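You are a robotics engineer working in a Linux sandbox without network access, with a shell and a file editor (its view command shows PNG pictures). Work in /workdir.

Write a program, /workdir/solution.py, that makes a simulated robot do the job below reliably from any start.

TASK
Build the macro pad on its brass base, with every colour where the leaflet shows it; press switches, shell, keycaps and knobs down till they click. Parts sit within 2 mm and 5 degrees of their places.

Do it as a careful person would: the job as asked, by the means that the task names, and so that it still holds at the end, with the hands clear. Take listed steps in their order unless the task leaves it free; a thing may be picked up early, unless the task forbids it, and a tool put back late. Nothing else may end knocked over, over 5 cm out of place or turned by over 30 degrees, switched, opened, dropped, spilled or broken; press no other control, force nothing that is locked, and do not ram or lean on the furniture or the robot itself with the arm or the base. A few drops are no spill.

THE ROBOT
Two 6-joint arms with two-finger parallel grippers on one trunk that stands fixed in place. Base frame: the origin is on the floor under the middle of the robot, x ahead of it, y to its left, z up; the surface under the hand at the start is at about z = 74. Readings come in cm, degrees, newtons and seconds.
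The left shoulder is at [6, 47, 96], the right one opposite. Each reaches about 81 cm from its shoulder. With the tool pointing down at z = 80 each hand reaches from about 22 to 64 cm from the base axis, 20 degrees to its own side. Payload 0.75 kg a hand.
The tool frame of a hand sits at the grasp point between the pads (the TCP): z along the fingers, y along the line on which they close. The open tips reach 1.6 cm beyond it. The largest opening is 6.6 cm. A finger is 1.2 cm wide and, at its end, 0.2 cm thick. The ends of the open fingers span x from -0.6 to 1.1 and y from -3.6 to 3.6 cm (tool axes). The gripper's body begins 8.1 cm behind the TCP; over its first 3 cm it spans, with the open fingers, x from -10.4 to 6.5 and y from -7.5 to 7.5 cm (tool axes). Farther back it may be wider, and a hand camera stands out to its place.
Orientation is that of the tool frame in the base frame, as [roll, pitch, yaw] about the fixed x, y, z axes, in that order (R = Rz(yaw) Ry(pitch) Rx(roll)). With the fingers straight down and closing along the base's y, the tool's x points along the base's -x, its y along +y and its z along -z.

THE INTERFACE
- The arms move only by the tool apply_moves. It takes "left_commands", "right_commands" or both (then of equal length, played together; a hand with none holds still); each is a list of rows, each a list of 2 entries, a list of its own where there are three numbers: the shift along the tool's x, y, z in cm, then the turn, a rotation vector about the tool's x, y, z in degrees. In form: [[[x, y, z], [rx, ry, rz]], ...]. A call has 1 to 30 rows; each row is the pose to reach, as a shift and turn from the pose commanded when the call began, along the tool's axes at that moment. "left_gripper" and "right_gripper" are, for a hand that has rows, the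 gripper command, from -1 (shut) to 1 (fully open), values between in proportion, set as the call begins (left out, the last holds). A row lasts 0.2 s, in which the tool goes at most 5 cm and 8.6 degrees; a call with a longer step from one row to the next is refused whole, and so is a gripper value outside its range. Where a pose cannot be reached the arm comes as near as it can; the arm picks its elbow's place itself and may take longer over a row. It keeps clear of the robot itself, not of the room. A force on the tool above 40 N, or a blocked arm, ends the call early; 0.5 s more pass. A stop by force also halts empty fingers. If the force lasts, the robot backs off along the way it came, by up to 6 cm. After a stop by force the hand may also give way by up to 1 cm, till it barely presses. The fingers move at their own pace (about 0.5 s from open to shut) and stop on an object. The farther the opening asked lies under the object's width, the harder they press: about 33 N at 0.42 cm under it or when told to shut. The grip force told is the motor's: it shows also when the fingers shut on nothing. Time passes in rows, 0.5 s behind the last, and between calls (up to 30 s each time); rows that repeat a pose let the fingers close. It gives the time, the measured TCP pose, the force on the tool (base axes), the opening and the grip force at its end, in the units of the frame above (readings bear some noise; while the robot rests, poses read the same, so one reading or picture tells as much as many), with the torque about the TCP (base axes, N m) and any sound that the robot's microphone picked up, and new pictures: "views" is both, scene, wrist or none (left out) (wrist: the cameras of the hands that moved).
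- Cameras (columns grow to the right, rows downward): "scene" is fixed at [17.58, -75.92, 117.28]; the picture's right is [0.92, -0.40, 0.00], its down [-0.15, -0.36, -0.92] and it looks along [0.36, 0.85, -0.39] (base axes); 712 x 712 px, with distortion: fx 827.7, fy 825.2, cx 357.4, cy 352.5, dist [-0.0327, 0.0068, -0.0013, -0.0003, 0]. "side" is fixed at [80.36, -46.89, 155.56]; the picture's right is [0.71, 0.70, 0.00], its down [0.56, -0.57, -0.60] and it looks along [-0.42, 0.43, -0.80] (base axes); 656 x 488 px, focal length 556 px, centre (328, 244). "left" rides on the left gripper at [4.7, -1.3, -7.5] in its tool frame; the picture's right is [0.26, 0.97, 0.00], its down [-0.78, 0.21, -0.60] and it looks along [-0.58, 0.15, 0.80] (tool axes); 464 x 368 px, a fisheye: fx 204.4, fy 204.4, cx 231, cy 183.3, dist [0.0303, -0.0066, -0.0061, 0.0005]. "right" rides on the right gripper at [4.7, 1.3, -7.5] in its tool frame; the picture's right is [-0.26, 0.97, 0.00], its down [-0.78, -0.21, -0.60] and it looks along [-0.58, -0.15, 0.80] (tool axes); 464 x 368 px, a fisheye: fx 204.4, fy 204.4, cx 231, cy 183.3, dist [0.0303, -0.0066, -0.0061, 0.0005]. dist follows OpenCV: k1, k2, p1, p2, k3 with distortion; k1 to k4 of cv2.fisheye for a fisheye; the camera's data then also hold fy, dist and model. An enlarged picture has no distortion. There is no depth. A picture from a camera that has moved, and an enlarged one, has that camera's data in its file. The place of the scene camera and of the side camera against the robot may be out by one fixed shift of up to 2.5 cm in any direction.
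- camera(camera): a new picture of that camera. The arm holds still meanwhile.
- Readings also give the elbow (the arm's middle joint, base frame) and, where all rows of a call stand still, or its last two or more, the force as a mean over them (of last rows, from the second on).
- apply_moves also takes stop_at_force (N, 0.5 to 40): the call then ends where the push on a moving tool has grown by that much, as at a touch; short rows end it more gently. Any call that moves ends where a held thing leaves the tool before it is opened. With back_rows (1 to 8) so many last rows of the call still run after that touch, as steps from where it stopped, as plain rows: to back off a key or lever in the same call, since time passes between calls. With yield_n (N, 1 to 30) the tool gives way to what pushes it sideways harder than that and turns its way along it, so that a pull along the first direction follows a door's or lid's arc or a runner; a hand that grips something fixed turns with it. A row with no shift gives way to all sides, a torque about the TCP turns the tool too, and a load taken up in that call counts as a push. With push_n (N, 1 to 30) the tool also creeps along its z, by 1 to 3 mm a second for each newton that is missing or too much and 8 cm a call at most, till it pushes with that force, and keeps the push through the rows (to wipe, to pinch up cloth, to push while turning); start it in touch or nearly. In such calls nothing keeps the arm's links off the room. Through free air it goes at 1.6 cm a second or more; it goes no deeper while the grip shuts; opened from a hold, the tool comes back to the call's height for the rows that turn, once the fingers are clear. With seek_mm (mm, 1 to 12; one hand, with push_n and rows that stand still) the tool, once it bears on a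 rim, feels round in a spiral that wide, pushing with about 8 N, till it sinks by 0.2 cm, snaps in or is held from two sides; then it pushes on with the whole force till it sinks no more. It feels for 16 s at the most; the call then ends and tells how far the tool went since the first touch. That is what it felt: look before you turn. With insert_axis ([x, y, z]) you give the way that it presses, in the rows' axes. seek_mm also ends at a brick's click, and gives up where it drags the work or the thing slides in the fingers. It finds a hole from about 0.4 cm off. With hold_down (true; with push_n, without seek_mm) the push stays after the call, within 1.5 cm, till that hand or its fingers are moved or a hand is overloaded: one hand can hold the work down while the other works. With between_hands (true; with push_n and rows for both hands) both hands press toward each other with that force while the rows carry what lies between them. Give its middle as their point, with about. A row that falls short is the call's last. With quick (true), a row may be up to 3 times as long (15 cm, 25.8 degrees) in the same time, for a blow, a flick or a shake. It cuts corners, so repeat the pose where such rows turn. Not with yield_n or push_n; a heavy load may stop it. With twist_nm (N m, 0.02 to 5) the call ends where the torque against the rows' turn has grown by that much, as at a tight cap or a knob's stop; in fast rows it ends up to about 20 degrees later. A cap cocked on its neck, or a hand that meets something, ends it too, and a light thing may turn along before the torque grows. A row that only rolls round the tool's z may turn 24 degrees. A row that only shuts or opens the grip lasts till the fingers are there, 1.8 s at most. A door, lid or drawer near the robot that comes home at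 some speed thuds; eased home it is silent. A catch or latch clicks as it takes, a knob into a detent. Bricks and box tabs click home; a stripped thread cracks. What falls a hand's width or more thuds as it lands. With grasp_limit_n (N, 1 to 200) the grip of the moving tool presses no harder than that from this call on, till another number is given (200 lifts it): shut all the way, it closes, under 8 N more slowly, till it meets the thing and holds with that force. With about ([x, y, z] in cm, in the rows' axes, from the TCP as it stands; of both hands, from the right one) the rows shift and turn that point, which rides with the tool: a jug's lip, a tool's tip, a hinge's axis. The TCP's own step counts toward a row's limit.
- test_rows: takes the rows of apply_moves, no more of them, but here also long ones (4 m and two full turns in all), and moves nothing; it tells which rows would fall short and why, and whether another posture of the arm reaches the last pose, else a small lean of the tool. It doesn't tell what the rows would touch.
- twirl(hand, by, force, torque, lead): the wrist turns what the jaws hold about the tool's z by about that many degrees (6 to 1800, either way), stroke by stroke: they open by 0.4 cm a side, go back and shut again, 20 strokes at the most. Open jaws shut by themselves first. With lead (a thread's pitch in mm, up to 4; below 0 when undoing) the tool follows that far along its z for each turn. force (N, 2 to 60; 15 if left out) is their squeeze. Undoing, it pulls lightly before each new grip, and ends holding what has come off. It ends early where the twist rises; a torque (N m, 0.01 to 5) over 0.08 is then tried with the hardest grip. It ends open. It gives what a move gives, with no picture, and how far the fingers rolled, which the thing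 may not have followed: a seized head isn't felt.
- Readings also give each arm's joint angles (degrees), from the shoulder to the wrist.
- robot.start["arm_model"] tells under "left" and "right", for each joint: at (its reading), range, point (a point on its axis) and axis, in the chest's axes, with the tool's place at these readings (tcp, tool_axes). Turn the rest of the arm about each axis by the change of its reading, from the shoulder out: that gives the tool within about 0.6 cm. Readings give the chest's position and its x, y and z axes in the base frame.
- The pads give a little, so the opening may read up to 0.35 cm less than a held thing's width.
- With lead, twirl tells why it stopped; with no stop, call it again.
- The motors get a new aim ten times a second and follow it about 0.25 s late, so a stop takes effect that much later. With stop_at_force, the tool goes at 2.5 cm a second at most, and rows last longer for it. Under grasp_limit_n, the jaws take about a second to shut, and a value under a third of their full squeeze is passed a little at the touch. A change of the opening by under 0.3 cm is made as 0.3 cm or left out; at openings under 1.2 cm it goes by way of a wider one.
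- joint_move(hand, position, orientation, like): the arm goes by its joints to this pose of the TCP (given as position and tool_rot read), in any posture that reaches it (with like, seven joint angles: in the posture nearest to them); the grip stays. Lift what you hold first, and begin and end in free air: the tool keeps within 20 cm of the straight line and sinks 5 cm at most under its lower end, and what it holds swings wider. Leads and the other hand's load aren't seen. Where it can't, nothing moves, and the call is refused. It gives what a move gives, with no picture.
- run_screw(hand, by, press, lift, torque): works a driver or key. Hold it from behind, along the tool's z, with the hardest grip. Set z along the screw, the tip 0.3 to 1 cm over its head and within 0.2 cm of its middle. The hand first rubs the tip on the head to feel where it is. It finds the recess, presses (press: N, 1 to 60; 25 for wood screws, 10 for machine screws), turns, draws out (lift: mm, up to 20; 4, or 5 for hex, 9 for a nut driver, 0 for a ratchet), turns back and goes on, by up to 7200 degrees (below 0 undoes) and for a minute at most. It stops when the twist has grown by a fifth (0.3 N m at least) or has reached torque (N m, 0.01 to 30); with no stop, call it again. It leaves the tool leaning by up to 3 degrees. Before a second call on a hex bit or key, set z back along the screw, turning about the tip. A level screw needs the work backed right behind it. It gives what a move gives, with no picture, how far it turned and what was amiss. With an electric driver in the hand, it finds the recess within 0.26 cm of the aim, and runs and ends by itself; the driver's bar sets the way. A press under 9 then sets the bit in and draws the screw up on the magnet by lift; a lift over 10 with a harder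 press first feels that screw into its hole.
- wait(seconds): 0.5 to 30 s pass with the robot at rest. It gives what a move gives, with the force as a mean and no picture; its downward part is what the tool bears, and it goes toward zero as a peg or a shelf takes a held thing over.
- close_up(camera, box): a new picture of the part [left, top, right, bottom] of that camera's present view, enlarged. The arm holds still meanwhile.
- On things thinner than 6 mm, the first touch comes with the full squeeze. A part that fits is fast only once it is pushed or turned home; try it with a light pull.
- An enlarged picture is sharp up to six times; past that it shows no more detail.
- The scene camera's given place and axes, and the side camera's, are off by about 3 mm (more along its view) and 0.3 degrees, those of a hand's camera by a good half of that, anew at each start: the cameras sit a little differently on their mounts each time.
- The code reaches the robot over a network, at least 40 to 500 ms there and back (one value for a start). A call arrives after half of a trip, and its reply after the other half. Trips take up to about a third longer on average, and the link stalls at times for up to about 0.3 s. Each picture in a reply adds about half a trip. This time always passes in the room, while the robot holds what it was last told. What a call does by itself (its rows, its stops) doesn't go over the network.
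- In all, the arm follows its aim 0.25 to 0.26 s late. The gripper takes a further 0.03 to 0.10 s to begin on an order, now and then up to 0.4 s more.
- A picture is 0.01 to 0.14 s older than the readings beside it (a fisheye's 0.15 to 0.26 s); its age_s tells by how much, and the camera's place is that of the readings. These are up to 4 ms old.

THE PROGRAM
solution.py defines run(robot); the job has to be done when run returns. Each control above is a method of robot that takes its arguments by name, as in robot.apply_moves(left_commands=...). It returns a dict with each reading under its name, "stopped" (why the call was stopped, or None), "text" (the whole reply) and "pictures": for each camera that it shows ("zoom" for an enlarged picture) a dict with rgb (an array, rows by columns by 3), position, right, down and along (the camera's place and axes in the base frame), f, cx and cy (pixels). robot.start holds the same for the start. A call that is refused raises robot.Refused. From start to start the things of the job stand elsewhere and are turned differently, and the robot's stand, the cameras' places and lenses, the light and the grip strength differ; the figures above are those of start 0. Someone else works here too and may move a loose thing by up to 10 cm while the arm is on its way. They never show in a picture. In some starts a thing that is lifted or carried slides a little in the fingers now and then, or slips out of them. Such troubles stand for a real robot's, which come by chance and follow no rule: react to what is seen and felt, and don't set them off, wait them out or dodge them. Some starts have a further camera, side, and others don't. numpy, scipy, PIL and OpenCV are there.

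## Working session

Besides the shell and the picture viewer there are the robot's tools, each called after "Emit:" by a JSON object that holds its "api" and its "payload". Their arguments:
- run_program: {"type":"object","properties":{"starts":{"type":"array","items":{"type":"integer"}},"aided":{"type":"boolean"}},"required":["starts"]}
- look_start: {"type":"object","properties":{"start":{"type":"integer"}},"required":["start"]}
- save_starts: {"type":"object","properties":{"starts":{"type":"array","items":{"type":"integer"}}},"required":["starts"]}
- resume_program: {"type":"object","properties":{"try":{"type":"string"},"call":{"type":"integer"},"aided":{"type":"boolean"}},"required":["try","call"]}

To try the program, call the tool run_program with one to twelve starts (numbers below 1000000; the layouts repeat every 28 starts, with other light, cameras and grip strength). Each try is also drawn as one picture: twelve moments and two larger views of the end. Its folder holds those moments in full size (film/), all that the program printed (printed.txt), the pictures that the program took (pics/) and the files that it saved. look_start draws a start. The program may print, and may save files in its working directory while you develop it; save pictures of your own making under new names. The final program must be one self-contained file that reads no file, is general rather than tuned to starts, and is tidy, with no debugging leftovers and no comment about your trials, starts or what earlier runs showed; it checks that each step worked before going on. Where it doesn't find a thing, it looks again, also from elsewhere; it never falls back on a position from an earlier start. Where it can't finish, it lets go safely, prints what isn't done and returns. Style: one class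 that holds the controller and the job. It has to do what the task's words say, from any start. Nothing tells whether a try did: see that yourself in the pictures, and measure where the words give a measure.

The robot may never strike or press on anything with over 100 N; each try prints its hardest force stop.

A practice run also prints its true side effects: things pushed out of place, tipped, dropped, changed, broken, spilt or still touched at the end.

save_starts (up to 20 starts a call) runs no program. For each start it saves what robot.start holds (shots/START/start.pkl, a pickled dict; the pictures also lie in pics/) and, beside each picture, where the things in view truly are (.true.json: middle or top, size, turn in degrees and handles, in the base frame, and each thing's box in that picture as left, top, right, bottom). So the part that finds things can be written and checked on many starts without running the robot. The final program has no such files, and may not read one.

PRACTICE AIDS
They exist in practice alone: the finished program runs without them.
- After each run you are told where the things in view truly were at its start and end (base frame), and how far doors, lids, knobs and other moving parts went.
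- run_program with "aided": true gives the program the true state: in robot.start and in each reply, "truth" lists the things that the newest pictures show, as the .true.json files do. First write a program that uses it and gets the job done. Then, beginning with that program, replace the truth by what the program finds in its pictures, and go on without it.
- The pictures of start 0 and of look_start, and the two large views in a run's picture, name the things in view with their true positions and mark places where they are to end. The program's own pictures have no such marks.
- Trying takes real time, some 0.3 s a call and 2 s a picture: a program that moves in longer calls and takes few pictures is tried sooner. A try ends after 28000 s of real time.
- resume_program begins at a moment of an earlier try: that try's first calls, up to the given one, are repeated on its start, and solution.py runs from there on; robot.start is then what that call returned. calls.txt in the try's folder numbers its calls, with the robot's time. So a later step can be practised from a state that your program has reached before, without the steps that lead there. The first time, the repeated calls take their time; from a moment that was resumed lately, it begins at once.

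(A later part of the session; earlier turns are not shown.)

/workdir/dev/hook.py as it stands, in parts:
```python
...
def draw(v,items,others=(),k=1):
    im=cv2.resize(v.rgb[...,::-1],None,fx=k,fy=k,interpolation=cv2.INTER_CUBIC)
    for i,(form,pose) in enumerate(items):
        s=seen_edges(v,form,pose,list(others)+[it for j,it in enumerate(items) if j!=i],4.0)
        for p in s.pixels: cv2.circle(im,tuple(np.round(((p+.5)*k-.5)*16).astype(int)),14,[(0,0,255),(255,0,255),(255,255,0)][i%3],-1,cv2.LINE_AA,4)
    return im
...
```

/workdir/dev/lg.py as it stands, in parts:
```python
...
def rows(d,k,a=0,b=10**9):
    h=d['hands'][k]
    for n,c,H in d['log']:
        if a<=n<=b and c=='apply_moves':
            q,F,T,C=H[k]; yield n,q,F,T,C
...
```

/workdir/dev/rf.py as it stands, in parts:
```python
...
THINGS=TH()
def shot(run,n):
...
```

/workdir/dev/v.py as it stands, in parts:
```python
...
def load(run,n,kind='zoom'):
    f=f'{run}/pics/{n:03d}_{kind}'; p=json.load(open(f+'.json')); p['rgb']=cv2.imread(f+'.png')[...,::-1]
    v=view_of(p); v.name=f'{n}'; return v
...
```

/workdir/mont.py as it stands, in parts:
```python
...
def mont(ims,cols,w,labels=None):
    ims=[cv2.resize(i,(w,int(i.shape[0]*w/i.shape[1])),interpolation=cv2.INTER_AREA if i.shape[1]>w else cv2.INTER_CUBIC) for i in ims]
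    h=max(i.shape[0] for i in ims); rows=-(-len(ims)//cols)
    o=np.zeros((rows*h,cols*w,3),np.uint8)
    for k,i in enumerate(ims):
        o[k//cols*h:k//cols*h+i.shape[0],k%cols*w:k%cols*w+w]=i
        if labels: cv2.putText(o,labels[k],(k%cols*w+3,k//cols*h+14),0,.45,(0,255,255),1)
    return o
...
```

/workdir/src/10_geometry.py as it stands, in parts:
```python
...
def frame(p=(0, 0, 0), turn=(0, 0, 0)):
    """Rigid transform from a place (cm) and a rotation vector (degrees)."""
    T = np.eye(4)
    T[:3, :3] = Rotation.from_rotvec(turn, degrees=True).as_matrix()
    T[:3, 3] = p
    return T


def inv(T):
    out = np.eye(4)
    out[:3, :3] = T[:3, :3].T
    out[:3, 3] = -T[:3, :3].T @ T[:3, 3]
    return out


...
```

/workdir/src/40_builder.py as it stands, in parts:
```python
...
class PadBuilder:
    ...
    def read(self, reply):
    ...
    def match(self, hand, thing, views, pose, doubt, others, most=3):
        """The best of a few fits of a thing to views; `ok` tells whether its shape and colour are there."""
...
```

Emit:
{"api": "run_program", "payload": {"starts": [140,141,142,147,154,164,152,145,149,150,158,166], "aided": true}}

```text
start 140: the program ran to its end; ended at 1374 s after 878 calls; force stops 0; side effects: none; picture: runs/033_start140/film.png
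truly, at the start (base frame, cm): green pad board middle [55.0, 26.5, 76.4], turned -90.0 degrees; silver pad plate middle [63.1, 26.5, 75.4], turned -90.0 degrees; cream pad shell middle [43.0, 28.6, 76.2], turned 95.0 degrees; teal pad switch middle [55.8, -31.2, 75.8], turned -90.0 degrees; orange pad switch middle [55.8, -18.6, 75.8], turned -90.0 degrees; purple pad switch middle [55.8, -35.4, 75.8], turned -90.0 degrees; pink pad switch middle [55.8, -22.8, 75.8], turned -90.0 degrees; white pad switch middle [55.8, -27.0, 75.8], turned -90.0 degrees; red pad keycap middle [50.8, -22.6, 75.0], turned -90.0 degrees; yellow pad keycap middle [50.8, -35.8, 75.0], turned -90.0 degrees; green pad keycap middle [50.8, -27.0, 75.0], turned -90.0 degrees; blue pad keycap middle [50.8, -18.2, 75.0], turned -90.0 degrees; grey pad keycap middle [50.8, -31.4, 75.0], turned -90.0 degrees; gold pad knob middle [45.8, -30.5, 75.1], turned -90.0 degrees; silver pad knob middle [45.8, -23.5, 75.1], turned -90.0 degrees; black key parts tray middle [50.8, -27.0, 74.7], turned -90.0 degrees
truly, at the end (base frame, cm): green pad board middle [47.4, -1.2, 76.7], turned -100.0 degrees; silver pad plate middle [47.4, -1.2, 76.0], turned -100.0 degrees; cream pad shell middle [47.4, -1.2, 75.9], turned -100.0 degrees; teal pad switch middle [48.5, 5.1, 76.3], turned -100.0 degrees; orange pad switch middle [48.2, 3.2, 76.3], turned -100.0 degrees; purple pad switch middle [47.8, 1.3, 76.3], turned -100.0 degrees; pink pad switch middle [47.5, -0.5, 76.3], turned -100.0 degrees; white pad switch middle [47.2, -2.4, 76.3], turned -100.0 degrees; red pad keycap middle [48.5, 5.1, 77.3], turned -100.0 degrees; yellow pad keycap middle [48.2, 3.2, 77.3], turned -100.0 degrees; green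 pad keycap middle [47.8, 1.3, 77.3], turned -100.0 degrees; blue pad keycap middle [47.5, -0.5, 77.3], turned -100.0 degrees; grey pad keycap middle [47.2, -2.4, 77.3], turned -100.0 degrees; gold pad knob middle [46.7, -5.0, 77.6], turned -101.0 degrees; silver pad knob middle [46.2, -7.8, 77.6], turned -103.0 degrees; black key parts tray middle [51.1, -26.9, 74.7], turned -90.0 degrees

start 141: the program ran to its end; ended at 986 s after 617 calls; force stops 0; side effects: mp shell is still touched; picture: runs/033_start141/film.png
truly, at the start (base frame, cm): green pad board middle [56.6, 17.2, 76.5], turned -91.0 degrees; silver pad plate middle [63.1, 26.5, 75.4], turned -90.0 degrees; cream pad shell middle [43.3, 26.4, 76.1], turned 10.0 degrees; teal pad switch middle [56.5, -30.7, 75.8], turned -90.0 degrees; orange pad switch middle [56.5, -18.1, 75.8], turned -90.0 degrees; purple pad switch middle [56.5, -34.9, 75.8], turned -90.0 degrees; pink pad switch middle [56.5, -22.3, 75.8], turned -90.0 degrees; white pad switch middle [56.5, -26.5, 75.8], turned -90.0 degrees; red pad keycap middle [51.5, -22.1, 75.0], turned -90.0 degrees; yellow pad keycap middle [51.5, -35.3, 75.0], turned -90.0 degrees; green pad keycap middle [51.5, -26.5, 75.0], turned -90.0 degrees; blue pad keycap middle [51.5, -17.7, 75.0], turned -90.0 degrees; grey pad keycap middle [51.5, -30.9, 75.0], turned -90.0 degrees; gold pad knob middle [46.5, -30.0, 75.1], turned -90.0 degrees; silver pad knob middle [46.5, -23.0, 75.1], turned -90.0 degrees; brass pad base middle [49.0, 0.0, 75.1], turned -90.0 degrees
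truly, at the end (base frame, cm): green pad board middle [28.2, -2.7, 76.7], turned -89.0 degrees; silver pad plate middle [28.1, -2.7, 76.0], turned -89.0 degrees; cream pad shell middle [29.1, -3.0, 77.5], turned -89.0 degrees; teal pad switch middle [28.0, 3.7, 76.3], turned -89.0 degrees; orange pad switch middle [28.1, 1.7, 76.3], turned -89.0 degrees; purple pad switch middle [28.1, -0.2, 76.3], turned -89.0 degrees; pink pad switch middle [28.1, -2.1, 76.3], turned -89.0 degrees; white pad switch middle [28.1, -4.0, 76.3], turned -89.0 degrees; red pad keycap middle [48.6, -24.8, 75.0], turned -89.0 degrees; yellow pad keycap middle [48.8, -38.0, 75.0], turned -89.0 degrees; green pad keycap middle [48.6, -29.2, 75.0], turned -89.0 degrees; blue pad keycap middle [48.5, -20.4, 75.0], turned -89.0 degrees; grey pad keycap middle [48.7, -33.6, 75.0], turned -89.0 degrees; gold pad knob middle [43.7, -32.7, 75.1], turned -89.0 degrees; silver pad knob middle [43.6, -25.7, 75.1], turned -89.0 degrees; brass pad base middle [28.1, -2.7, 75.1], turned -89.0 degrees
the cream shell doesn't slide into its place; trying again
the cream shell doesn't slide into its place; trying again
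the cream shell doesn't slide into its place; trying again
the cream shell doesn't slide into its place; trying again
a place is out of reach; trying again
the cream shell doesn't slide into its place; giving up
^^^^^^
  File "solution.py", line 849, in rise
    self.line(hand, shifted(self.where(hand), (0, 0, by)), step)
    ~~~~~~~~~^^^^^^^^^^^^^^^^^^^^^^^^^^^^^^^^^^^^^^^^^^^^^^^^^^^
  File "solution.py", line 831, in line
    raise Trouble("a place is out of reach")
RuntimeError: a place is out of reach

start 142: the program ran to its end; ended at 1544 s after 887 calls; force stops 0; side effects: none; picture: runs/033_start142/film.png
truly, at the start (base frame, cm): green pad board middle [56.0, 26.2, 76.5], turned -86.0 degrees; silver pad plate middle [63.1, 36.5, 75.4], turned -90.0 degrees; cream pad shell middle [42.5, 36.9, 76.2], turned -66.0 degrees; teal pad switch middle [55.4, -21.0, 75.8], turned -94.0 degrees; orange pad switch middle [56.3, -8.4, 75.8], turned -94.0 degrees; purple pad switch middle [55.1, -25.2, 75.8], turned -94.0 degrees; pink pad switch middle [56.0, -12.6, 75.8], turned -94.0 degrees; white pad switch middle [55.7, -16.8, 75.8], turned -94.0 degrees; red pad keycap middle [51.0, -12.1, 75.0], turned -94.0 degrees; yellow pad keycap middle [50.1, -25.2, 75.0], turned -94.0 degrees; green pad keycap middle [50.7, -16.5, 75.0], turned -94.0 degrees; blue pad keycap middle [51.3, -7.7, 75.0], turned -94.0 degrees; grey pad keycap middle [50.4, -20.9, 75.0], turned -94.0 degrees; gold pad knob middle [45.5, -19.6, 75.1], turned -94.0 degrees; silver pad knob middle [46.0, -12.6, 75.1], turned -94.0 degrees; black key parts tray middle [50.7, -16.5, 74.7], turned -94.0 degrees
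truly, at the end (base frame, cm): green pad board middle [48.3, 9.5, 76.7], turned -93.0 degrees; silver pad plate middle [48.3, 9.5, 76.0], turned -93.0 degrees; cream pad shell middle [48.3, 9.5, 75.9], turned -93.0 degrees; teal pad switch middle [48.6, 15.9, 76.3], turned -93.0 degrees; orange pad switch middle [48.5, 14.0, 76.3], turned -93.0 degrees; purple pad switch middle [48.4, 12.1, 76.3], turned -93.0 degrees; pink pad switch middle [48.3, 10.2, 76.3], turned -93.0 degrees; white pad switch middle [48.2, 8.3, 76.3], turned -93.0 degrees; red pad keycap middle [48.6, 15.9, 77.3], turned -93.0 degrees; yellow pad keycap middle [48.5, 14.0, 77.3], turned -93.0 degrees; green pad keycap middle [48.4, 12.1, 77.3], turned -93.0 degrees; blue pad keycap middle [48.3, 10.2, 77.3], turned -93.0 degrees; grey pad keycap middle [48.2, 8.3, 77.3], turned -93.0 degrees; gold pad knob middle [48.1, 5.6, 77.6], turned -97.0 degrees; silver pad knob middle [48.0, 2.8, 77.6], turned -96.0 degrees; black case parts tray middle [55.2, 36.3, 74.7], turned -90.0 degrees

start 147: the program ran to its end; ended at 455 s after 302 calls; force stops 0; side effects: mp switch teal is still touched; mp switch teal does not stay where it was left; picture: runs/033_start147/film.png
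truly, at the start (base frame, cm): green pad board middle [55.6, 41.6, 76.4], turned -86.0 degrees; silver pad plate middle [63.1, 36.5, 75.4], turned -90.0 degrees; cream pad shell middle [46.5, 30.8, 76.0], turned 97.0 degrees; teal pad switch middle [55.5, -22.4, 75.8], turned -94.0 degrees; orange pad switch middle [56.3, -9.9, 75.8], turned -94.0 degrees; purple pad switch middle [55.2, -26.6, 75.8], turned -94.0 degrees; pink pad switch middle [56.0, -14.1, 75.8], turned -94.0 degrees; white pad switch middle [55.8, -18.2, 75.8], turned -94.0 degrees; red pad keycap middle [51.1, -13.5, 75.0], turned -94.0 degrees; yellow pad keycap middle [50.2, -26.7, 75.0], turned -94.0 degrees; green pad keycap middle [50.8, -17.9, 75.0], turned -94.0 degrees; blue pad keycap middle [51.3, -9.1, 75.0], turned -94.0 degrees; grey pad keycap middle [50.5, -22.3, 75.0], turned -94.0 degrees; gold pad knob middle [45.6, -21.1, 75.1], turned -94.0 degrees; silver pad knob middle [46.0, -14.1, 75.1], turned -94.0 degrees; brass pad base middle [49.0, 10.0, 75.1], turned -90.0 degrees
truly, at the end (base frame, cm): green pad board middle [28.7, -1.8, 76.7], turned -90.0 degrees; silver pad plate middle [28.7, -1.8, 76.0], turned -90.0 degrees; cream pad shell middle [44.2, 30.9, 76.0], turned 97.0 degrees; teal pad switch middle [28.8, 6.2, 84.3], turned -91.0 degrees; orange pad switch middle [56.3, -9.9, 75.8], turned -94.0 degrees; purple pad switch middle [55.2, -26.7, 75.8], turned -94.0 degrees; pink pad switch middle [56.0, -14.1, 75.8], turned -94.0 degrees; white pad switch middle [55.7, -18.3, 75.8], turned -94.0 degrees; red pad keycap middle [51.0, -13.6, 75.0], turned -94.0 degrees; yellow pad keycap middle [50.2, -26.7, 75.0], turned -94.0 degrees; green pad keycap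 middle [50.7, -17.9, 75.0], turned -94.0 degrees; blue pad keycap middle [51.3, -9.2, 75.0], turned -94.0 degrees; grey pad keycap middle [50.4, -22.3, 75.0], turned -94.0 degrees; gold pad knob middle [45.5, -21.1, 75.1], turned -94.0 degrees; silver pad knob middle [46.0, -14.1, 75.1], turned -94.0 degrees; brass pad base middle [28.7, -1.8, 75.1], turned -90.0 degrees
the teal switch doesn't slide into its place; trying again
the teal switch doesn't slide into its place; trying again
the teal switch doesn't slide into its place; trying again
the teal switch doesn't slide into its place; trying again
the teal switch doesn't slide into its place; trying again
the teal switch doesn't slide into its place; giving up
and, part)
    ~~~~~~~~~~~^^^^^^^^^^^^
  File "solution.py", line 1453, in f
    try: r=inner(s,*a,**k)
           ~~~~~^^^^^^^^^^
  File "solution.py", line 1270, in insert
    raise Trouble(f"the {part.name} doesn't slide into its place")
RuntimeError: the teal switch doesn't slide into its place

start 154: the program ran to its end; ended at 897 s after 476 calls; force stops 1, the hardest at 41 N; side effects: mp switch purple is still touched; mp switch purple does not stay where it was left; picture: runs/033_start154/film.png
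truly, at the start (base frame, cm): green pad board middle [60.0, 26.5, 76.4], turned -90.0 degrees; silver pad plate middle [68.1, 26.5, 75.4], turned -90.0 degrees; cream pad shell middle [51.9, 26.5, 76.0], turned -90.0 degrees; teal pad switch middle [60.3, -32.1, 75.8], turned -92.0 degrees; orange pad switch middle [60.6, -19.5, 75.8], turned -92.0 degrees; purple pad switch middle [60.1, -36.3, 75.8], turned -92.0 degrees; pink pad switch middle [60.5, -23.7, 75.8], turned -92.0 degrees; white pad switch middle [60.4, -27.9, 75.8], turned -92.0 degrees; red pad keycap middle [55.5, -23.4, 75.0], turned -92.0 degrees; yellow pad keycap middle [55.1, -36.6, 75.0], turned -92.0 degrees; green pad keycap middle [55.4, -27.8, 75.0], turned -92.0 degrees; blue pad keycap middle [55.6, -19.0, 75.0], turned -92.0 degrees; grey pad keycap middle [55.2, -32.2, 75.0], turned -92.0 degrees; gold pad knob middle [50.3, -31.1, 75.1], turned -92.0 degrees; silver pad knob middle [50.5, -24.1, 75.1], turned -92.0 degrees; black key parts tray middle [55.4, -27.8, 74.7], turned -92.0 degrees
truly, at the end (base frame, cm): green pad board middle [28.7, -1.6, 76.7], turned -89.0 degrees; silver pad plate middle [28.5, -1.6, 76.2], turned -88.0 degrees; cream pad shell middle [41.3, 26.5, 76.0], turned -89.0 degrees; teal pad switch middle [28.3, 4.8, 76.8], turned -88.0 degrees; orange pad switch middle [28.4, 2.9, 76.7], turned -88.0 degrees; purple pad switch middle [29.3, -0.4, 84.5], turned -89.0 degrees; pink pad switch middle [56.5, -28.0, 75.8], turned -92.0 degrees; white pad switch middle [56.3, -32.2, 75.8], turned -92.0 degrees; red pad keycap middle [51.5, -27.6, 75.0], turned -92.0 degrees; yellow pad keycap middle [51.0, -40.8, 75.0], turned -92.0 degrees; green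 pad keycap middle [51.3, -32.0, 75.0], turned -92.0 degrees; blue pad keycap middle [51.7, -23.2, 75.0], turned -92.0 degrees; grey pad keycap middle [51.2, -36.4, 75.0], turned -92.0 degrees; gold pad knob middle [46.2, -35.3, 75.1], turned -92.0 degrees; silver pad knob middle [46.4, -28.3, 75.1], turned -92.0 degrees; brass pad base middle [28.7, -1.6, 75.1], turned -89.0 degrees
the green board doesn't slide into its place; trying again
the green board doesn't slide into its place; trying again
stopped in row 5 (right hand): the force on the tool passed its limit at 41 N (the readings are from after the stop); the commanded pose is now the measured one; trying again
the brass base isn't where it was; trying again
the brass base isn't where it was; trying again
the brass base isn't where it was; trying again
the brass base isn't where it was; trying again
the brass base isn't where it was; giving up
=inner(s,*a,**k)
           ~~~~~^^^^^^^^^^
  File "solution.py", line 1264, in insert
    self.insist(hand, self.pad)
    ~~~~~~~~~~~^^^^^^^^^^^^^^^^
  File "solution.py", line 1022, in insist
    raise Trouble(f"the {thing.name} isn't where it was")
RuntimeError: the brass base isn't where it was

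start 164: the program ran to its end; ended at 562 s after 334 calls; force stops 0; side effects: none; picture: runs/033_start164/film.png
truly, at the start (base frame, cm): green pad board middle [50.4, 45.8, 76.6], turned -179.0 degrees; silver pad plate middle [63.1, 36.5, 75.4], turned -90.0 degrees; cream pad shell middle [44.5, 32.8, 76.2], turned -92.0 degrees; teal pad switch middle [55.8, -21.8, 75.8], turned -91.0 degrees; orange pad switch middle [56.1, -9.2, 75.8], turned -91.0 degrees; purple pad switch middle [55.7, -26.0, 75.8], turned -91.0 degrees; pink pad switch middle [56.0, -13.4, 75.8], turned -91.0 degrees; white pad switch middle [55.9, -17.6, 75.8], turned -91.0 degrees; red pad keycap middle [51.0, -13.1, 75.0], turned -91.0 degrees; yellow pad keycap middle [50.7, -26.3, 75.0], turned -91.0 degrees; green pad keycap middle [50.9, -17.5, 75.0], turned -91.0 degrees; blue pad keycap middle [51.1, -8.7, 75.0], turned -91.0 degrees; grey pad keycap middle [50.8, -21.9, 75.0], turned -91.0 degrees; gold pad knob middle [45.8, -20.9, 75.1], turned -91.0 degrees; silver pad knob middle [46.0, -13.9, 75.1], turned -91.0 degrees; brass pad base middle [49.0, 10.0, 75.1], turned -90.0 degrees
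truly, at the end (base frame, cm): green pad board middle [29.2, -1.4, 76.7], turned -90.0 degrees; silver pad plate middle [29.2, -1.4, 76.0], turned -90.0 degrees; cream pad shell middle [43.1, 33.3, 76.2], turned -93.0 degrees; teal pad switch middle [29.2, 5.0, 76.6], turned -90.0 degrees; orange pad switch middle [56.1, -9.3, 75.8], turned -91.0 degrees; purple pad switch middle [55.7, -26.0, 75.8], turned -91.0 degrees; pink pad switch middle [56.0, -13.4, 75.8], turned -91.0 degrees; white pad switch middle [55.9, -17.6, 75.8], turned -91.0 degrees; red pad keycap middle [51.0, -13.1, 75.0], turned -91.0 degrees; yellow pad keycap middle [50.7, -26.3, 75.0], turned -91.0 degrees; green pad keycap middle [50.9, -17.5, 75.0], turned -91.0 degrees; blue pad keycap middle [51.1, -8.7, 75.0], turned -91.0 degrees; grey pad keycap middle [50.8, -21.9, 75.0], turned -91.0 degrees; gold pad knob middle [45.8, -20.9, 75.1], turned -91.0 degrees; silver pad knob middle [46.0, -13.9, 75.1], turned -91.0 degrees; brass pad base middle [29.2, -1.4, 75.1], turned -90.0 degrees
the grip on the green board missed; trying again
the teal switch isn't home; trying again
the teal switch isn't where it was; trying again
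the teal switch isn't where it was; trying again
the teal switch isn't where it was; trying again
the teal switch isn't where it was; trying again
the teal switch isn't where it was; giving up
try: r=inner(s,*a,**k)
           ~~~~~^^^^^^^^^^
  File "solution.py", line 1156, in seize
    self.insist(hand, thing)
    ~~~~~~~~~~~^^^^^^^^^^^^^
  File "solution.py", line 1022, in insist
    raise Trouble(f"the {thing.name} isn't where it was")
RuntimeError: the teal switch isn't where it was

start 152: the program ran to its end; ended at 1435 s after 890 calls; force stops 0; side effects: none; picture: runs/033_start152/film.png
truly, at the start (base frame, cm): green pad board middle [55.0, 41.5, 76.4], turned -90.0 degrees; silver pad plate middle [63.1, 41.5, 75.4], turned -90.0 degrees; cream pad shell middle [46.8, 39.2, 76.0], turned 91.0 degrees; teal pad switch middle [56.5, -15.7, 75.8], turned -90.0 degrees; orange pad switch middle [56.5, -3.1, 75.8], turned -90.0 degrees; purple pad switch middle [56.5, -19.9, 75.8], turned -90.0 degrees; pink pad switch middle [56.5, -7.3, 75.8], turned -90.0 degrees; white pad switch middle [56.5, -11.5, 75.8], turned -90.0 degrees; red pad keycap middle [51.5, -7.1, 75.0], turned -90.0 degrees; yellow pad keycap middle [51.5, -20.3, 75.0], turned -90.0 degrees; green pad keycap middle [51.5, -11.5, 75.0], turned -90.0 degrees; blue pad keycap middle [51.5, -2.7, 75.0], turned -90.0 degrees; grey pad keycap middle [51.5, -15.9, 75.0], turned -90.0 degrees; gold pad knob middle [46.5, -15.0, 75.1], turned -90.0 degrees; silver pad knob middle [46.5, -8.0, 75.1], turned -90.0 degrees; brass pad base middle [49.0, 15.0, 75.1], turned -90.0 degrees
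truly, at the end (base frame, cm): green pad board middle [48.1, 14.6, 76.7], turned -91.0 degrees; silver pad plate middle [48.1, 14.6, 76.0], turned -91.0 degrees; cream pad shell middle [48.1, 14.7, 75.9], turned -91.0 degrees; teal pad switch middle [48.2, 21.0, 76.3], turned -91.0 degrees; orange pad switch middle [48.1, 19.1, 76.3], turned -90.0 degrees; purple pad switch middle [48.1, 17.2, 76.3], turned -91.0 degrees; pink pad switch middle [48.1, 15.3, 76.3], turned -91.0 degrees; white pad switch middle [48.1, 13.4, 76.3], turned -90.0 degrees; red pad keycap middle [48.2, 21.0, 77.3], turned -91.0 degrees; yellow pad keycap middle [48.1, 19.1, 77.3], turned -90.0 degrees; green pad keycap middle [48.1, 17.2, 77.3], turned -91.0 degrees; blue pad keycap middle [48.1, 15.3, 77.3], turned -91.0 degrees; grey pad keycap middle [48.1, 13.4, 77.3], turned -90.0 degrees; gold pad knob middle [48.1, 10.7, 77.6], turned -89.0 degrees; silver pad knob middle [48.0, 7.9, 77.6], turned -88.0 degrees; teal t-shirt middle [37.9, -58.6, 78.6], its own corners (two of the hem, then the upper outer ends) [[47.7, -62.9, 74.2], [44.5, -61.0, 74.1], [47.6, -54.6, 77.0], [47.5, -56.0, 74.4]], the middle of its top edge [32.0, -56.5, 81.9], 12% lying open
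the red keycap isn't home; trying again

start 145: the program ran to its end; ended at 1511 s after 864 calls; force stops 0; side effects: none; picture: runs/033_start145/film.png
truly, at the start (base frame, cm): green pad board middle [60.0, 31.5, 76.4], turned -90.0 degrees; silver pad plate middle [68.1, 31.5, 75.4], turned -90.0 degrees; cream pad shell middle [51.9, 31.5, 76.0], turned -90.0 degrees; teal pad switch middle [61.8, -26.0, 75.8], turned -87.0 degrees; orange pad switch middle [61.2, -13.4, 75.8], turned -87.0 degrees; purple pad switch middle [62.0, -30.2, 75.8], turned -87.0 degrees; pink pad switch middle [61.4, -17.6, 75.8], turned -87.0 degrees; white pad switch middle [61.6, -21.8, 75.8], turned -87.0 degrees; red pad keycap middle [56.4, -17.6, 75.0], turned -87.0 degrees; yellow pad keycap middle [57.0, -30.8, 75.0], turned -87.0 degrees; green pad keycap middle [56.6, -22.0, 75.0], turned -87.0 degrees; blue pad keycap middle [56.2, -13.2, 75.0], turned -87.0 degrees; grey pad keycap middle [56.8, -26.4, 75.0], turned -87.0 degrees; gold pad knob middle [51.8, -25.7, 75.1], turned -87.0 degrees; silver pad knob middle [51.4, -18.7, 75.1], turned -87.0 degrees; brass pad base middle [54.0, 5.0, 75.1], turned -90.0 degrees
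truly, at the end (base frame, cm): green pad board middle [52.7, 3.5, 76.7], turned -103.0 degrees; silver pad plate middle [52.7, 3.5, 76.0], turned -103.0 degrees; cream pad shell middle [52.7, 3.5, 75.9], turned -103.0 degrees; teal pad switch middle [54.1, 9.8, 76.3], turned -103.0 degrees; orange pad switch middle [53.7, 7.9, 76.3], turned -103.0 degrees; purple pad switch middle [53.3, 6.1, 76.3], turned -103.0 degrees; pink pad switch middle [52.8, 4.2, 76.3], turned -103.0 degrees; white pad switch middle [52.4, 2.3, 76.3], turned -103.0 degrees; red pad keycap middle [54.1, 9.8, 77.3], turned -103.0 degrees; yellow pad keycap middle [53.7, 7.9, 77.3], turned -103.0 degrees; green pad keycap middle [53.3, 6.1, 77.3], turned -103.0 degrees; blue pad keycap middle [52.8, 4.2, 77.3], turned -103.0 degrees; grey pad keycap middle [52.4, 2.3, 77.3], turned -103.0 degrees; gold pad knob middle [51.8, -0.3, 77.6], turned -100.0 degrees; silver pad knob middle [51.2, -3.0, 77.6], turned -100.0 degrees; black key parts tray middle [56.7, -22.1, 74.7], turned -88.0 degrees

start 149: the program ran to its end; ended at 686 s after 441 calls; force stops 0; side effects: none; picture: runs/033_start149/film.png
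truly, at the start (base frame, cm): green pad board middle [55.0, 41.5, 76.4], turned -90.0 degrees; silver pad plate middle [63.1, 41.5, 75.4], turned -90.0 degrees; cream pad shell middle [45.2, 41.8, 76.1], turned -101.0 degrees; teal pad switch middle [56.5, -15.7, 75.8], turned -90.0 degrees; orange pad switch middle [56.5, -3.1, 75.8], turned -90.0 degrees; purple pad switch middle [56.5, -19.9, 75.8], turned -90.0 degrees; pink pad switch middle [56.5, -7.3, 75.8], turned -90.0 degrees; white pad switch middle [56.5, -11.5, 75.8], turned -90.0 degrees; red pad keycap middle [51.5, -7.1, 75.0], turned -90.0 degrees; yellow pad keycap middle [51.5, -20.3, 75.0], turned -90.0 degrees; green pad keycap middle [51.5, -11.5, 75.0], turned -90.0 degrees; blue pad keycap middle [51.5, -2.7, 75.0], turned -90.0 degrees; grey pad keycap middle [51.5, -15.9, 75.0], turned -90.0 degrees; gold pad knob middle [46.5, -15.0, 75.1], turned -90.0 degrees; silver pad knob middle [46.5, -8.0, 75.1], turned -90.0 degrees; black key parts tray middle [51.5, -11.5, 74.7], turned -90.0 degrees
truly, at the end (base frame, cm): green pad board middle [28.7, -2.1, 76.7], turned -90.0 degrees; silver pad plate middle [28.7, -2.1, 76.0], turned -90.0 degrees; cream pad shell middle [45.2, 41.8, 76.1], turned -101.0 degrees; teal pad switch middle [28.7, 4.3, 76.3], turned -90.0 degrees; orange pad switch middle [28.7, 2.4, 76.3], turned -90.0 degrees; purple pad switch middle [28.7, 0.5, 76.6], turned -90.0 degrees; pink pad switch middle [48.4, -15.4, 75.8], turned -89.0 degrees; white pad switch middle [48.4, -19.6, 75.8], turned -89.0 degrees; red pad keycap middle [43.3, -15.3, 75.0], turned -89.0 degrees; yellow pad keycap middle [43.6, -28.4, 75.0], turned -89.0 degrees; green pad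 keycap middle [43.4, -19.6, 75.0], turned -89.0 degrees; blue pad keycap middle [43.2, -10.8, 75.0], turned -89.0 degrees; grey pad keycap middle [43.5, -24.0, 75.0], turned -89.0 degrees; gold pad knob middle [38.6, -23.2, 75.1], turned -89.0 degrees; silver pad knob middle [38.5, -16.2, 75.1], turned -89.0 degrees; brass pad base middle [28.7, -2.1, 75.1], turned -90.0 degrees
stopped in row 5 (left hand): the held thing left the tool; the commanded pose is now the measured one; trying again
the purple switch isn't home; trying again
the purple switch isn't where it was; trying again
the purple switch isn't where it was; trying again
the purple switch isn't where it was; trying again
the purple switch isn't where it was; trying again
the purple switch isn't where it was; giving up
y: r=inner(s,*a,**k)
           ~~~~~^^^^^^^^^^
  File "solution.py", line 1156, in seize
    self.insist(hand, thing)
    ~~~~~~~~~~~^^^^^^^^^^^^^
  File "solution.py", line 1022, in insist
    raise Trouble(f"the {thing.name} isn't where it was")
RuntimeError: the purple switch isn't where it was

start 150: the program ran to its end; ended at 1477 s after 868 calls; force stops 0; side effects: none; picture: runs/033_start150/film.png
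truly, at the start (base frame, cm): green pad board middle [55.0, 21.5, 76.4], turned -90.0 degrees; silver pad plate middle [63.1, 21.5, 75.4], turned -90.0 degrees; cream pad shell middle [45.6, 20.9, 76.1], turned -112.0 degrees; teal pad switch middle [56.1, -35.8, 75.8], turned -91.0 degrees; orange pad switch middle [56.4, -23.2, 75.8], turned -91.0 degrees; purple pad switch middle [56.1, -40.0, 75.8], turned -91.0 degrees; pink pad switch middle [56.3, -27.4, 75.8], turned -91.0 degrees; white pad switch middle [56.2, -31.6, 75.8], turned -91.0 degrees; red pad keycap middle [51.3, -27.1, 75.0], turned -91.0 degrees; yellow pad keycap middle [51.0, -40.3, 75.0], turned -91.0 degrees; green pad keycap middle [51.2, -31.5, 75.0], turned -91.0 degrees; blue pad keycap middle [51.4, -22.7, 75.0], turned -91.0 degrees; grey pad keycap middle [51.1, -35.9, 75.0], turned -91.0 degrees; gold pad knob middle [46.2, -34.8, 75.1], turned -91.0 degrees; silver pad knob middle [46.3, -27.8, 75.1], turned -91.0 degrees; brass pad base middle [49.0, -5.0, 75.1], turned -90.0 degrees
truly, at the end (base frame, cm): green pad board middle [48.1, -4.7, 76.7], turned -87.0 degrees; silver pad plate middle [48.1, -4.7, 76.0], turned -87.0 degrees; cream pad shell middle [48.1, -4.6, 75.9], turned -87.0 degrees; teal pad switch middle [47.7, 1.7, 76.3], turned -87.0 degrees; orange pad switch middle [47.8, -0.2, 76.3], turned -87.0 degrees; purple pad switch middle [47.9, -2.1, 76.3], turned -87.0 degrees; pink pad switch middle [48.0, -4.0, 76.3], turned -87.0 degrees; white pad switch middle [48.1, -5.9, 76.3], turned -87.0 degrees; red pad keycap middle [47.7, 1.7, 77.3], turned -87.0 degrees; yellow pad keycap middle [47.8, -0.2, 77.3], turned -88.0 degrees; green pad keycap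 middle [47.9, -2.1, 77.3], turned -87.0 degrees; blue pad keycap middle [48.0, -4.0, 77.3], turned -87.0 degrees; grey pad keycap middle [48.1, -5.9, 77.3], turned -88.0 degrees; gold pad knob middle [48.3, -8.6, 77.6], turned -87.0 degrees; silver pad knob middle [48.5, -11.4, 77.6], turned -87.0 degrees; black key parts tray middle [50.7, -31.5, 74.7], turned -91.0 degrees
the teal switch isn't home; trying again

start 158: the program ran to its end; ended at 679 s after 439 calls; force stops 0; side effects: none; picture: runs/033_start158/film.png
truly, at the start (base frame, cm): green pad board middle [55.0, 31.5, 76.4], turned -90.0 degrees; silver pad plate middle [63.1, 31.5, 75.4], turned -90.0 degrees; cream pad shell middle [42.4, 27.8, 76.2], turned -51.0 degrees; teal pad switch middle [56.0, -27.2, 75.8], turned -90.0 degrees; orange pad switch middle [56.0, -14.6, 75.8], turned -90.0 degrees; purple pad switch middle [56.0, -31.4, 75.8], turned -90.0 degrees; pink pad switch middle [56.0, -18.8, 75.8], turned -90.0 degrees; white pad switch middle [56.0, -23.0, 75.8], turned -90.0 degrees; red pad keycap middle [51.0, -18.6, 75.0], turned -90.0 degrees; yellow pad keycap middle [51.0, -31.8, 75.0], turned -90.0 degrees; green pad keycap middle [51.0, -23.0, 75.0], turned -90.0 degrees; blue pad keycap middle [51.0, -14.2, 75.0], turned -90.0 degrees; grey pad keycap middle [51.0, -27.4, 75.0], turned -90.0 degrees; gold pad knob middle [46.0, -26.5, 75.1], turned -90.0 degrees; silver pad knob middle [46.0, -19.5, 75.1], turned -90.0 degrees; black key parts tray middle [51.0, -23.0, 74.7], turned -90.0 degrees
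truly, at the end (base frame, cm): green pad board middle [28.6, -2.4, 76.7], turned -90.0 degrees; silver pad plate middle [28.7, -2.4, 76.0], turned -90.0 degrees; cream pad shell middle [38.7, 28.0, 76.2], turned -52.0 degrees; teal pad switch middle [28.6, 4.0, 76.3], turned -89.0 degrees; orange pad switch middle [28.7, 2.1, 76.3], turned -89.0 degrees; purple pad switch middle [28.7, 0.2, 76.6], turned -90.0 degrees; pink pad switch middle [52.3, -21.8, 75.8], turned -90.0 degrees; white pad switch middle [52.3, -26.0, 75.8], turned -89.0 degrees; red pad keycap middle [47.3, -21.7, 75.0], turned -89.0 degrees; yellow pad keycap middle [47.4, -34.8, 75.0], turned -89.0 degrees; green pad keycap middle [47.4, -26.0, 75.0], turned -89.0 degrees; blue pad keycap middle [47.3, -17.3, 75.0], turned -89.0 degrees; grey pad keycap middle [47.4, -30.4, 75.0], turned -89.0 degrees; gold pad knob middle [42.4, -29.6, 75.1], turned -89.0 degrees; silver pad knob middle [42.3, -22.6, 75.1], turned -89.0 degrees; brass pad base middle [28.7, -2.4, 75.1], turned -90.0 degrees
the purple switch isn't home; trying again
the purple switch isn't where it was; trying again
the purple switch isn't where it was; trying again
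the purple switch isn't where it was; trying again
the purple switch isn't where it was; trying again
the purple switch isn't where it was; giving up
y: r=inner(s,*a,**k)
           ~~~~~^^^^^^^^^^
  File "solution.py", line 1156, in seize
    self.insist(hand, thing)
    ~~~~~~~~~~~^^^^^^^^^^^^^
  File "solution.py", line 1022, in insist
    raise Trouble(f"the {thing.name} isn't where it was")
RuntimeError: the purple switch isn't where it was

start 166: the program ran to its end; ended at 1347 s after 899 calls; force stops 0; side effects: none; picture: runs/033_start166/film.png
truly, at the start (base frame, cm): green pad board middle [57.2, 26.2, 76.4], turned 87.0 degrees; silver pad plate middle [63.1, 21.5, 75.4], turned -90.0 degrees; cream pad shell middle [46.9, 21.5, 76.0], turned -90.0 degrees; teal pad switch middle [56.0, -37.4, 75.8], turned -92.0 degrees; orange pad switch middle [56.3, -24.8, 75.8], turned -92.0 degrees; purple pad switch middle [55.9, -41.6, 75.8], turned -92.0 degrees; pink pad switch middle [56.2, -29.0, 75.8], turned -92.0 degrees; white pad switch middle [56.1, -33.2, 75.8], turned -92.0 degrees; red pad keycap middle [51.2, -28.7, 75.0], turned -92.0 degrees; yellow pad keycap middle [50.9, -41.9, 75.0], turned -92.0 degrees; green pad keycap middle [51.1, -33.1, 75.0], turned -92.0 degrees; blue pad keycap middle [51.4, -24.3, 75.0], turned -92.0 degrees; grey pad keycap middle [51.0, -37.5, 75.0], turned -92.0 degrees; gold pad knob middle [46.0, -36.4, 75.1], turned -92.0 degrees; silver pad knob middle [46.2, -29.4, 75.1], turned -92.0 degrees; brass pad base middle [49.0, -5.0, 75.1], turned -90.0 degrees
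truly, at the end (base frame, cm): green pad board middle [48.1, -4.5, 76.7], turned -85.0 degrees; silver pad plate middle [48.1, -4.5, 76.0], turned -85.0 degrees; cream pad shell middle [48.1, -4.5, 75.9], turned -85.0 degrees; teal pad switch middle [47.6, 1.8, 76.3], turned -85.0 degrees; orange pad switch middle [47.7, -0.1, 76.3], turned -85.0 degrees; purple pad switch middle [47.9, -2.0, 76.3], turned -85.0 degrees; pink pad switch middle [48.0, -3.9, 76.3], turned -85.0 degrees; white pad switch middle [48.2, -5.8, 76.3], turned -85.0 degrees; red pad keycap middle [47.6, 1.8, 77.3], turned -85.0 degrees; yellow pad keycap middle [47.7, -0.1, 77.3], turned -85.0 degrees; green pad keycap middle [47.9, -2.0, 77.3], turned -85.0 degrees; blue pad keycap middle [48.0, -3.9, 77.3], turned -85.0 degrees; grey pad keycap middle [48.2, -5.8, 77.3], turned -85.0 degrees; gold pad knob middle [48.4, -8.4, 77.6], turned -86.0 degrees; silver pad knob middle [48.7, -11.2, 77.6], turned -87.0 degrees; black key parts tray middle [50.9, -33.1, 74.7], turned -91.0 degrees
the green board doesn't slide into its place; trying again
the green board doesn't slide into its place; trying again
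the green board doesn't slide into its place; trying again
the silver plate doesn't slide into its place; trying again
```

```bash
cd /workdir
cat > lg.sh <<'EOF'
#!/bin/bash
# lg.sh run_start from to : log lines between two call numbers
d=$(ls -d /workdir/runs/*$1* | tail -1)
awk -v a=$2 -v b=$3 '{ if (match($0,/\[[0-9]+\]/)) n=substr($0,RSTART+1,RLENGTH-2)+0; if (n>=a && n<=b) print }' $d/log.txt | grep -v "${4:-MOVED}" | sed -e 's/^ *//' -e 's/  */ /g' -e 's/\[ /[/g' -e 's/ \]/]/g' | cut -c1-170
EOF
chmod +x lg.sh; for s in 140 141 142 147 154 164 152 145 149 150 158 166; do echo $s $(grep -h TROUBLE runs/033_start$s/log.txt | grep -o '\[[0-9]*\]' | tr '\n' ' '); done; python3 tmp/r2.py 033
```

```text
140
141 [523] [545] [564] [585] [594] [616] [617]
142
147 [206] [226] [244] [264] [280] [299]
154 [98] [119] [403] [429] [440] [451] [462] [473]
164 [90] [281] [292] [302] [312] [322] [332]
152 [555]
145
149 [106] [392] [397] [407] [417] [427] [437]
150 [234]
158 [390] [395] [405] [415] [425] [435]
166 [98] [120] [145] [242]
board 36 [-0.01 -0.04 -0.12  0.77  0.08 -0.02 -0.3   0.77 -0.01 -0.04 -0.12] [0.1  0.16 0.12 0.02 0.11 0.16 0.12 0.02 0.1  0.16 0.12]
plate 16 [ 0.01 -0.03 -0.13  0.77  0.1  -0.01 -0.31  0.77  0.01 -0.03 -0.13] [0.08 0.1  0.09 0.04 0.09 0.1  0.09 0.04 0.08 0.1  0.09]
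switch 102 [ 0.14 -0.01 -0.16  0.49  0.05  0.02 -0.36  0.49  0.14 -0.01 -0.16] [0.62 0.09 0.05 0.04 0.62 0.09 0.05 0.04 0.62 0.09 0.05]
shell 12 [-0.07 -0.32 -0.27  0.75  0.01 -0.3  -0.47  0.75 -0.07 -0.32 -0.27] [0.07 0.33 0.17 0.02 0.07 0.33 0.17 0.03 0.07 0.33 0.17]
keycap 62 [-0.03 -0.03 -0.1   0.8  -0.12 -0.01 -0.29  0.8  -0.03 -0.03 -0.1 ] [0.06 0.09 0.07 0.03 0.07 0.09 0.07 0.03 0.06 0.09 0.07]
knob 24 [-0.03  0.01 -0.13  0.57 -0.11  0.03 -0.33  0.58 -0.03  0.01 -0.13] [0.06 0.07 0.04 0.04 0.06 0.07 0.04 0.04 0.06 0.07 0.04]
```

```bash
cd /workdir && ./lg.sh 033_start147 160 226
```

```text
[160] v58 measure_grip silver plate [28.73 -1.39 78.85 0.65 0.41 -89.93] d [-0. -0. -0. -0.01 0.12 -0.] 0.82 n791 0.2s 
[160] v59 measure brass base [28.87 -1.66 74.02 -0.01 0.01 -89.91] d [0. 0. 0. 0. 0. 0.] 0.00 n0 0.0s NO
[160] v60 measure brass base [28.87 -1.66 74.02 -0.01 0.01 -89.91] d [0. 0. 0. 0. 0. 0.] 0.00 n0 0.0s NO
[164] lower 4 (2.3000000000000003, 0.04) [0.03 -0. 2.32 0.46 0.2 -0.02] [0.2 1.3 1.3] 4.09
[169] lower 5 (0.0, 0.2, 0.5) [-0.02 -0.02 0.22 0.75 0.42 0.18] [-3.2 6.7 6.8] 4.09
[170] bear 8 dz -0.02 [1.7 -2.9 18.] 4.09
[170] > let_go left
[175] v61 sits brass base [28.84 -1.67 74.03 -0.12 0.45 -89.84] d [-0.03 -0.01 0.02 -0.11 0.44 0.07] 0.72 n1763 0.2s 
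[175] v62 sits silver plate [28.86 -1.66 75.69 -0.11 -0.26 -89.84] d [0. -0. 0. 0.01 -0.71 0.01] 0.84 n834 0.1s 
SITS True [0. 0. 0.04 0.] 0
== assemble teal switch: call 175 t 258
[175] > assemble teal switch
[175] > seize right teal switch hold [0. 0. 0.35 0. 0. 0.] cost -0.25
[180] v63 measure teal switch [55.67 -23.03 75.61 0.81 -0.23 -91.84] d [-0.07 -0.43 0.47 0.83 0.02 -0.83] 0.55 n457 0.2s 
[180] v64 measure teal switch [55.67 -23.03 75.62 0.9 -0.22 -91.89] d [-0.07 -0.43 0.48 0.91 0.03 -0.88] 0.55 n458 0.2s 
err [0.17 -0.61 0.55 0.6] tilt 0.6/0 hand [-0.02 0.05 0.22 -3.95 -2.5 -1.61]
[183] lower 3 (np.float64(1.7930000000000001), 0.2) [-0.07 -0.1 1.46 -0.63 1.31 0.06] [-0.6 -0.9 0.5] 2.81
[184] v65 measure teal switch [55.66 -22.98 75.52 0.41 -0.3 -93.5] d [-0.01 0.03 0.07 -0. 0.08 -0.1] 0.48 n470 0.3s 
[184] v66 measure teal switch [55.66 -22.99 75.53 0.35 -0.23 -93.54] d [-0.01 0.03 0.08 -0.06 0.15 -0.13] 0.48 n471 0.6s 
err [0.06 -0.59 0.56 0.5] tilt 0.6/0 hand [-0.12 0.05 0.18 -3.89 -2.54 -1.63]
[187] lower 3 (0, 0.08) [0.07 -0. 0.07 -0.33 1.02 -0.04] [-1.3 -0.6 0.8] 2.81
grip 1.49 [-1.4 0.1 0.7]
[190] v67 measure_grip teal switch [55.44 -23.19 77.96 -0.5 0.93 -92.55] d [0.06 -0.04 0.03 -0.42 0.53 0.9] 0.47 n437 0.4s 
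[190] > insert right teal switch
[194] v68 measure_grip teal switch [30.71 4.5 78.12 -0.96 0.55 -90.03] d [0.01 0.01 -0.06 -0.41 0.05 -0.18] 0.48 n430 0.5s 
[196] v69 measure brass base [29.14 -1.01 74.26 0.48 0.2 -89.35] d [0.27 0.64 0.24 0.49 0.2 0.56] 0.62 n1340 1.2s 
[196] v70 measure brass base [29.14 -1.01 74.25 0.66 0.24 -89.38] d [0.27 0.65 0.23 0.67 0.23 0.53] 0.63 n1337 1.1s 
err [0.21 0.26 0.02 0.16] tilt 0.0/0 hand [-0.31 -0.45 -0.1 -4.25 -2.23 -2.11]
[198] v71 measure_grip teal switch [28.84 4.67 77.42 -0.45 0.32 -90.24] d [-0. 0. 0.01 0.19 -0.04 0.03] 0.47 n433 0.3s 
[200] v72 measure brass base [28.92 -1.52 74.03 0.16 0.12 -89.94] d [0.01 0.02 0.01 0.17 0.11 -0.11] 0.61 n1213 0.5s 
[200] v73 measure brass base [28.92 -1.51 74.03 0.22 0.18 -89.95] d [0.01 0.02 0.01 0.22 0.18 -0.11] 0.61 n1215 1.0s 
err [0.21 0.26 0.02 0.05] tilt 0.0/0 hand [-0.31 -0.46 -0.12 -4.37 -2.14 -2.17]
[203] lower 3 (0.9, 0.04) [-0.01 -0.01 0.77 -0.03 -0.07 0.2] [-2.1 -8. -0.1] 1.49
[206] lower 3 (0.2, 0.2, 0.5) [0.05 0.08 0.61 0.1 0.03 -0.09] [-4.2 -8.5 7.] 1.49
[206] TROUBLE in insert: the teal switch doesn't slide into its place
[206] > recover left
[206] > recover right
== assemble teal switch: call 209 t 321
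[209] > assemble teal switch
[209] > insert right teal switch
[212] v74 measure_grip teal switch [30.82 4.55 78.16 -1.16 0.57 -90.35] d [-0. -0. -0. -0.22 0.11 -0.12] 0.48 n438 0.3s 
[214] v75 measure brass base [28.94 -1.5 74.03 0.08 0.27 -89.75] d [0.03 0.04 0.01 0.08 0.26 0.21] 0.59 n1212 0.5s 
[214] v76 measure brass base [28.94 -1.5 74.04 0.01 0.45 -89.73] d [0.02 0.04 0.02 0.02 0.44 0.22] 0.60 n1211 1.1s 
err [0.21 0.26 0.02 0.23] tilt 0.0/0 hand [-0.36 -0.47 -0.13 -4.55 -2.15 -2.11]
[216] v77 measure_grip teal switch [28.91 4.63 77.46 -0.23 0.22 -90.09] d [0. 0. -0. 0.18 -0.17 -0.05] 0.45 n435 0.3s 
[218] v78 measure brass base [28.91 -1.53 74.02 0.14 0.25 -89.97] d [-0.01 0. -0. 0.14 0.24 -0.2] 0.61 n1218 0.4s 
[218] v79 measure brass base [28.9 -1.53 74.02 0.23 0.45 -89.99] d [-0.01 0. -0. 0.23 0.45 -0.21] 0.61 n1219 0.7s 
err [0.21 0.26 0.02 0.21] tilt 0.0/0 hand [-0.37 -0.47 -0.14 -4.73 -2.12 -2.02]
[223] lower 5 (0.9, 0.04) [-0. -0.02 0.79 -0.04 -0.05 -0.08] [-1.2 -2.5 -0.4] 1.49
[226] lower 3 (0.2, 0.2, 0.5) [0.06 0.1 0.61 0.16 -0.15 -0.07] [-3.1 -6.9 7.6] 1.49
[226] TROUBLE in insert: the teal switch doesn't slide into its place
[226] > recover left
[226] > recover right
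== assemble teal switch: call 229 t 350
```

```bash
cd /workdir && cat > tmp/r3.py <<'EOF'
exec(open('/workdir/dev/rf.py').read())
def tr(t,top): return frame((*t['centre'][:2],t['foot_top_z'][1]-top),(0,0,t['yaw']))
kind=sys.argv[1]
for run in sys.argv[2:]:
  for run in sorted(glob.glob(f'/workdir/runs/{run}*')):
    F=sorted(glob.glob(run+'/f???.pkl')); L=[pickle.load(open(f,'rb')) for f in F]; rows=[]
    for i,d in enumerate(L[:-1]):
        if d['ctx']=='measure_grip' and L[i+1]['ctx']=='measure' and L[i+1]['name']=='brass base' and d['found'].ok and L[i+1]['found'].ok and kind in d['name']:
            pad=L[i+1]; tp=tr(d['true'],THINGS[d['name']].top); tb=frame((*pad['true']['centre'][:2],74),(0,0,pad['true']['yaw']))
            e=(inv(pad['found'].pose)@d['found'].pose)[:3,3]-(inv(tb)@tp)[:3,3]; rows.append(e)
            if np.abs(e).max()>.4: print('  ',F[i][-7:-4],d['name'],e)
    if rows: print(run[-3:],len(rows),np.median(rows,0),np.std(rows,0))
EOF
python3 tmp/r3.py switch 033; python3 tmp/r3.py shell 033
cat > tmp/ov.py <<'EOF'
exec(open('/workdir/dev/rf.py').read())
# ov.py cols width run:n ...   overlays with fingers
ims=[];lab=[]
for a in sys.argv[3:]:
    run,n=a.split(':'); d=shot(glob.glob(f'/workdir/runs/*{run}*')[-1] if 0 else sorted(glob.glob(f'/workdir/runs/*{run}*'))[-1],int(n))
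    for v in d.views: ims.append(draw(v,[(d.form,d.found.pose)]+d.others,k=1)); lab.append(a)
cv2.imwrite('/workdir/tmp/a.png',mont(ims,int(sys.argv[1]),int(sys.argv[2]),lab))
EOF
python3 tmp/ov.py 3 460 033_start147:66 033_start147:71 033_start147:73 033_start140:66 033_start140:71
```

```text
140 10 [-0.13 -0.04 -0.18] [0.03 0.08 0.05]
141 10 [-0.07 -0.05 -0.1 ] [0.05 0.03 0.03]
   098 teal switch [-0.55  0.04 -0.14]
142 10 [-0.06  0.02 -0.11] [0.15 0.07 0.04]
145 10 [-0.09 -0.07 -0.15] [0.03 0.05 0.04]
   068 teal switch [ 1.78  0.02 -0.14]
   071 teal switch [ 1.8   0.02 -0.19]
   074 teal switch [ 1.86 -0.01 -0.23]
   077 teal switch [ 1.83 -0.01 -0.23]
   080 teal switch [ 1.83 -0.06 -0.23]
   083 teal switch [ 1.82 -0.12 -0.17]
   086 teal switch [ 1.81 -0.08 -0.12]
   089 teal switch [ 1.82 -0.1  -0.23]
   092 teal switch [ 1.86 -0.14 -0.2 ]
   095 teal switch [ 1.9  -0.06 -0.28]
   098 teal switch [ 1.77 -0.18 -0.16]
   101 teal switch [ 1.81 -0.12 -0.24]
147 12 [ 1.82 -0.07 -0.21] [0.03 0.06 0.04]
149 6 [-0.04 -0.06 -0.23] [0.04 0.06 0.04]
150 10 [-0.15  0.05 -0.17] [0.03 0.08 0.04]
152 10 [-0.02  0.01 -0.17] [0.02 0.06 0.04]
154 6 [-0.14  0.02 -0.16] [0.03 0.04 0.02]
158 6 [-0.13  0.17 -0.21] [0.04 0.06 0.04]
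164 2 [ 0.01  0.18 -0.17] [0.04 0.   0.01]
166 10 [-0.04 -0.07 -0.15] [0.04 0.05 0.04]
140 1 [-0.08 -0.03 -0.15] [0. 0. 0.]
   172 cream shell [-0.16 -0.2  -0.51]
   184 cream shell [-0.01 -0.73 -0.36]
   190 cream shell [-0.09 -0.75 -0.32]
   196 cream shell [-0.16 -0.84 -0.06]
   199 cream shell [-0.1  -0.77 -0.45]
141 6 [-0.09 -0.74 -0.34] [0.05 0.27 0.14]
   184 cream shell [-0.15 -0.21 -0.61]
142 1 [-0.15 -0.21 -0.61] [0. 0. 0.]
145 1 [-0.03 -0.02 -0.18] [0. 0. 0.]
150 1 [-0.04 -0.06 -0.17] [0. 0. 0.]
152 1 [ 0.    0.04 -0.1 ] [0. 0. 0.]
166 1 [ 0.06 -0.06 -0.07] [0. 0. 0.]
```

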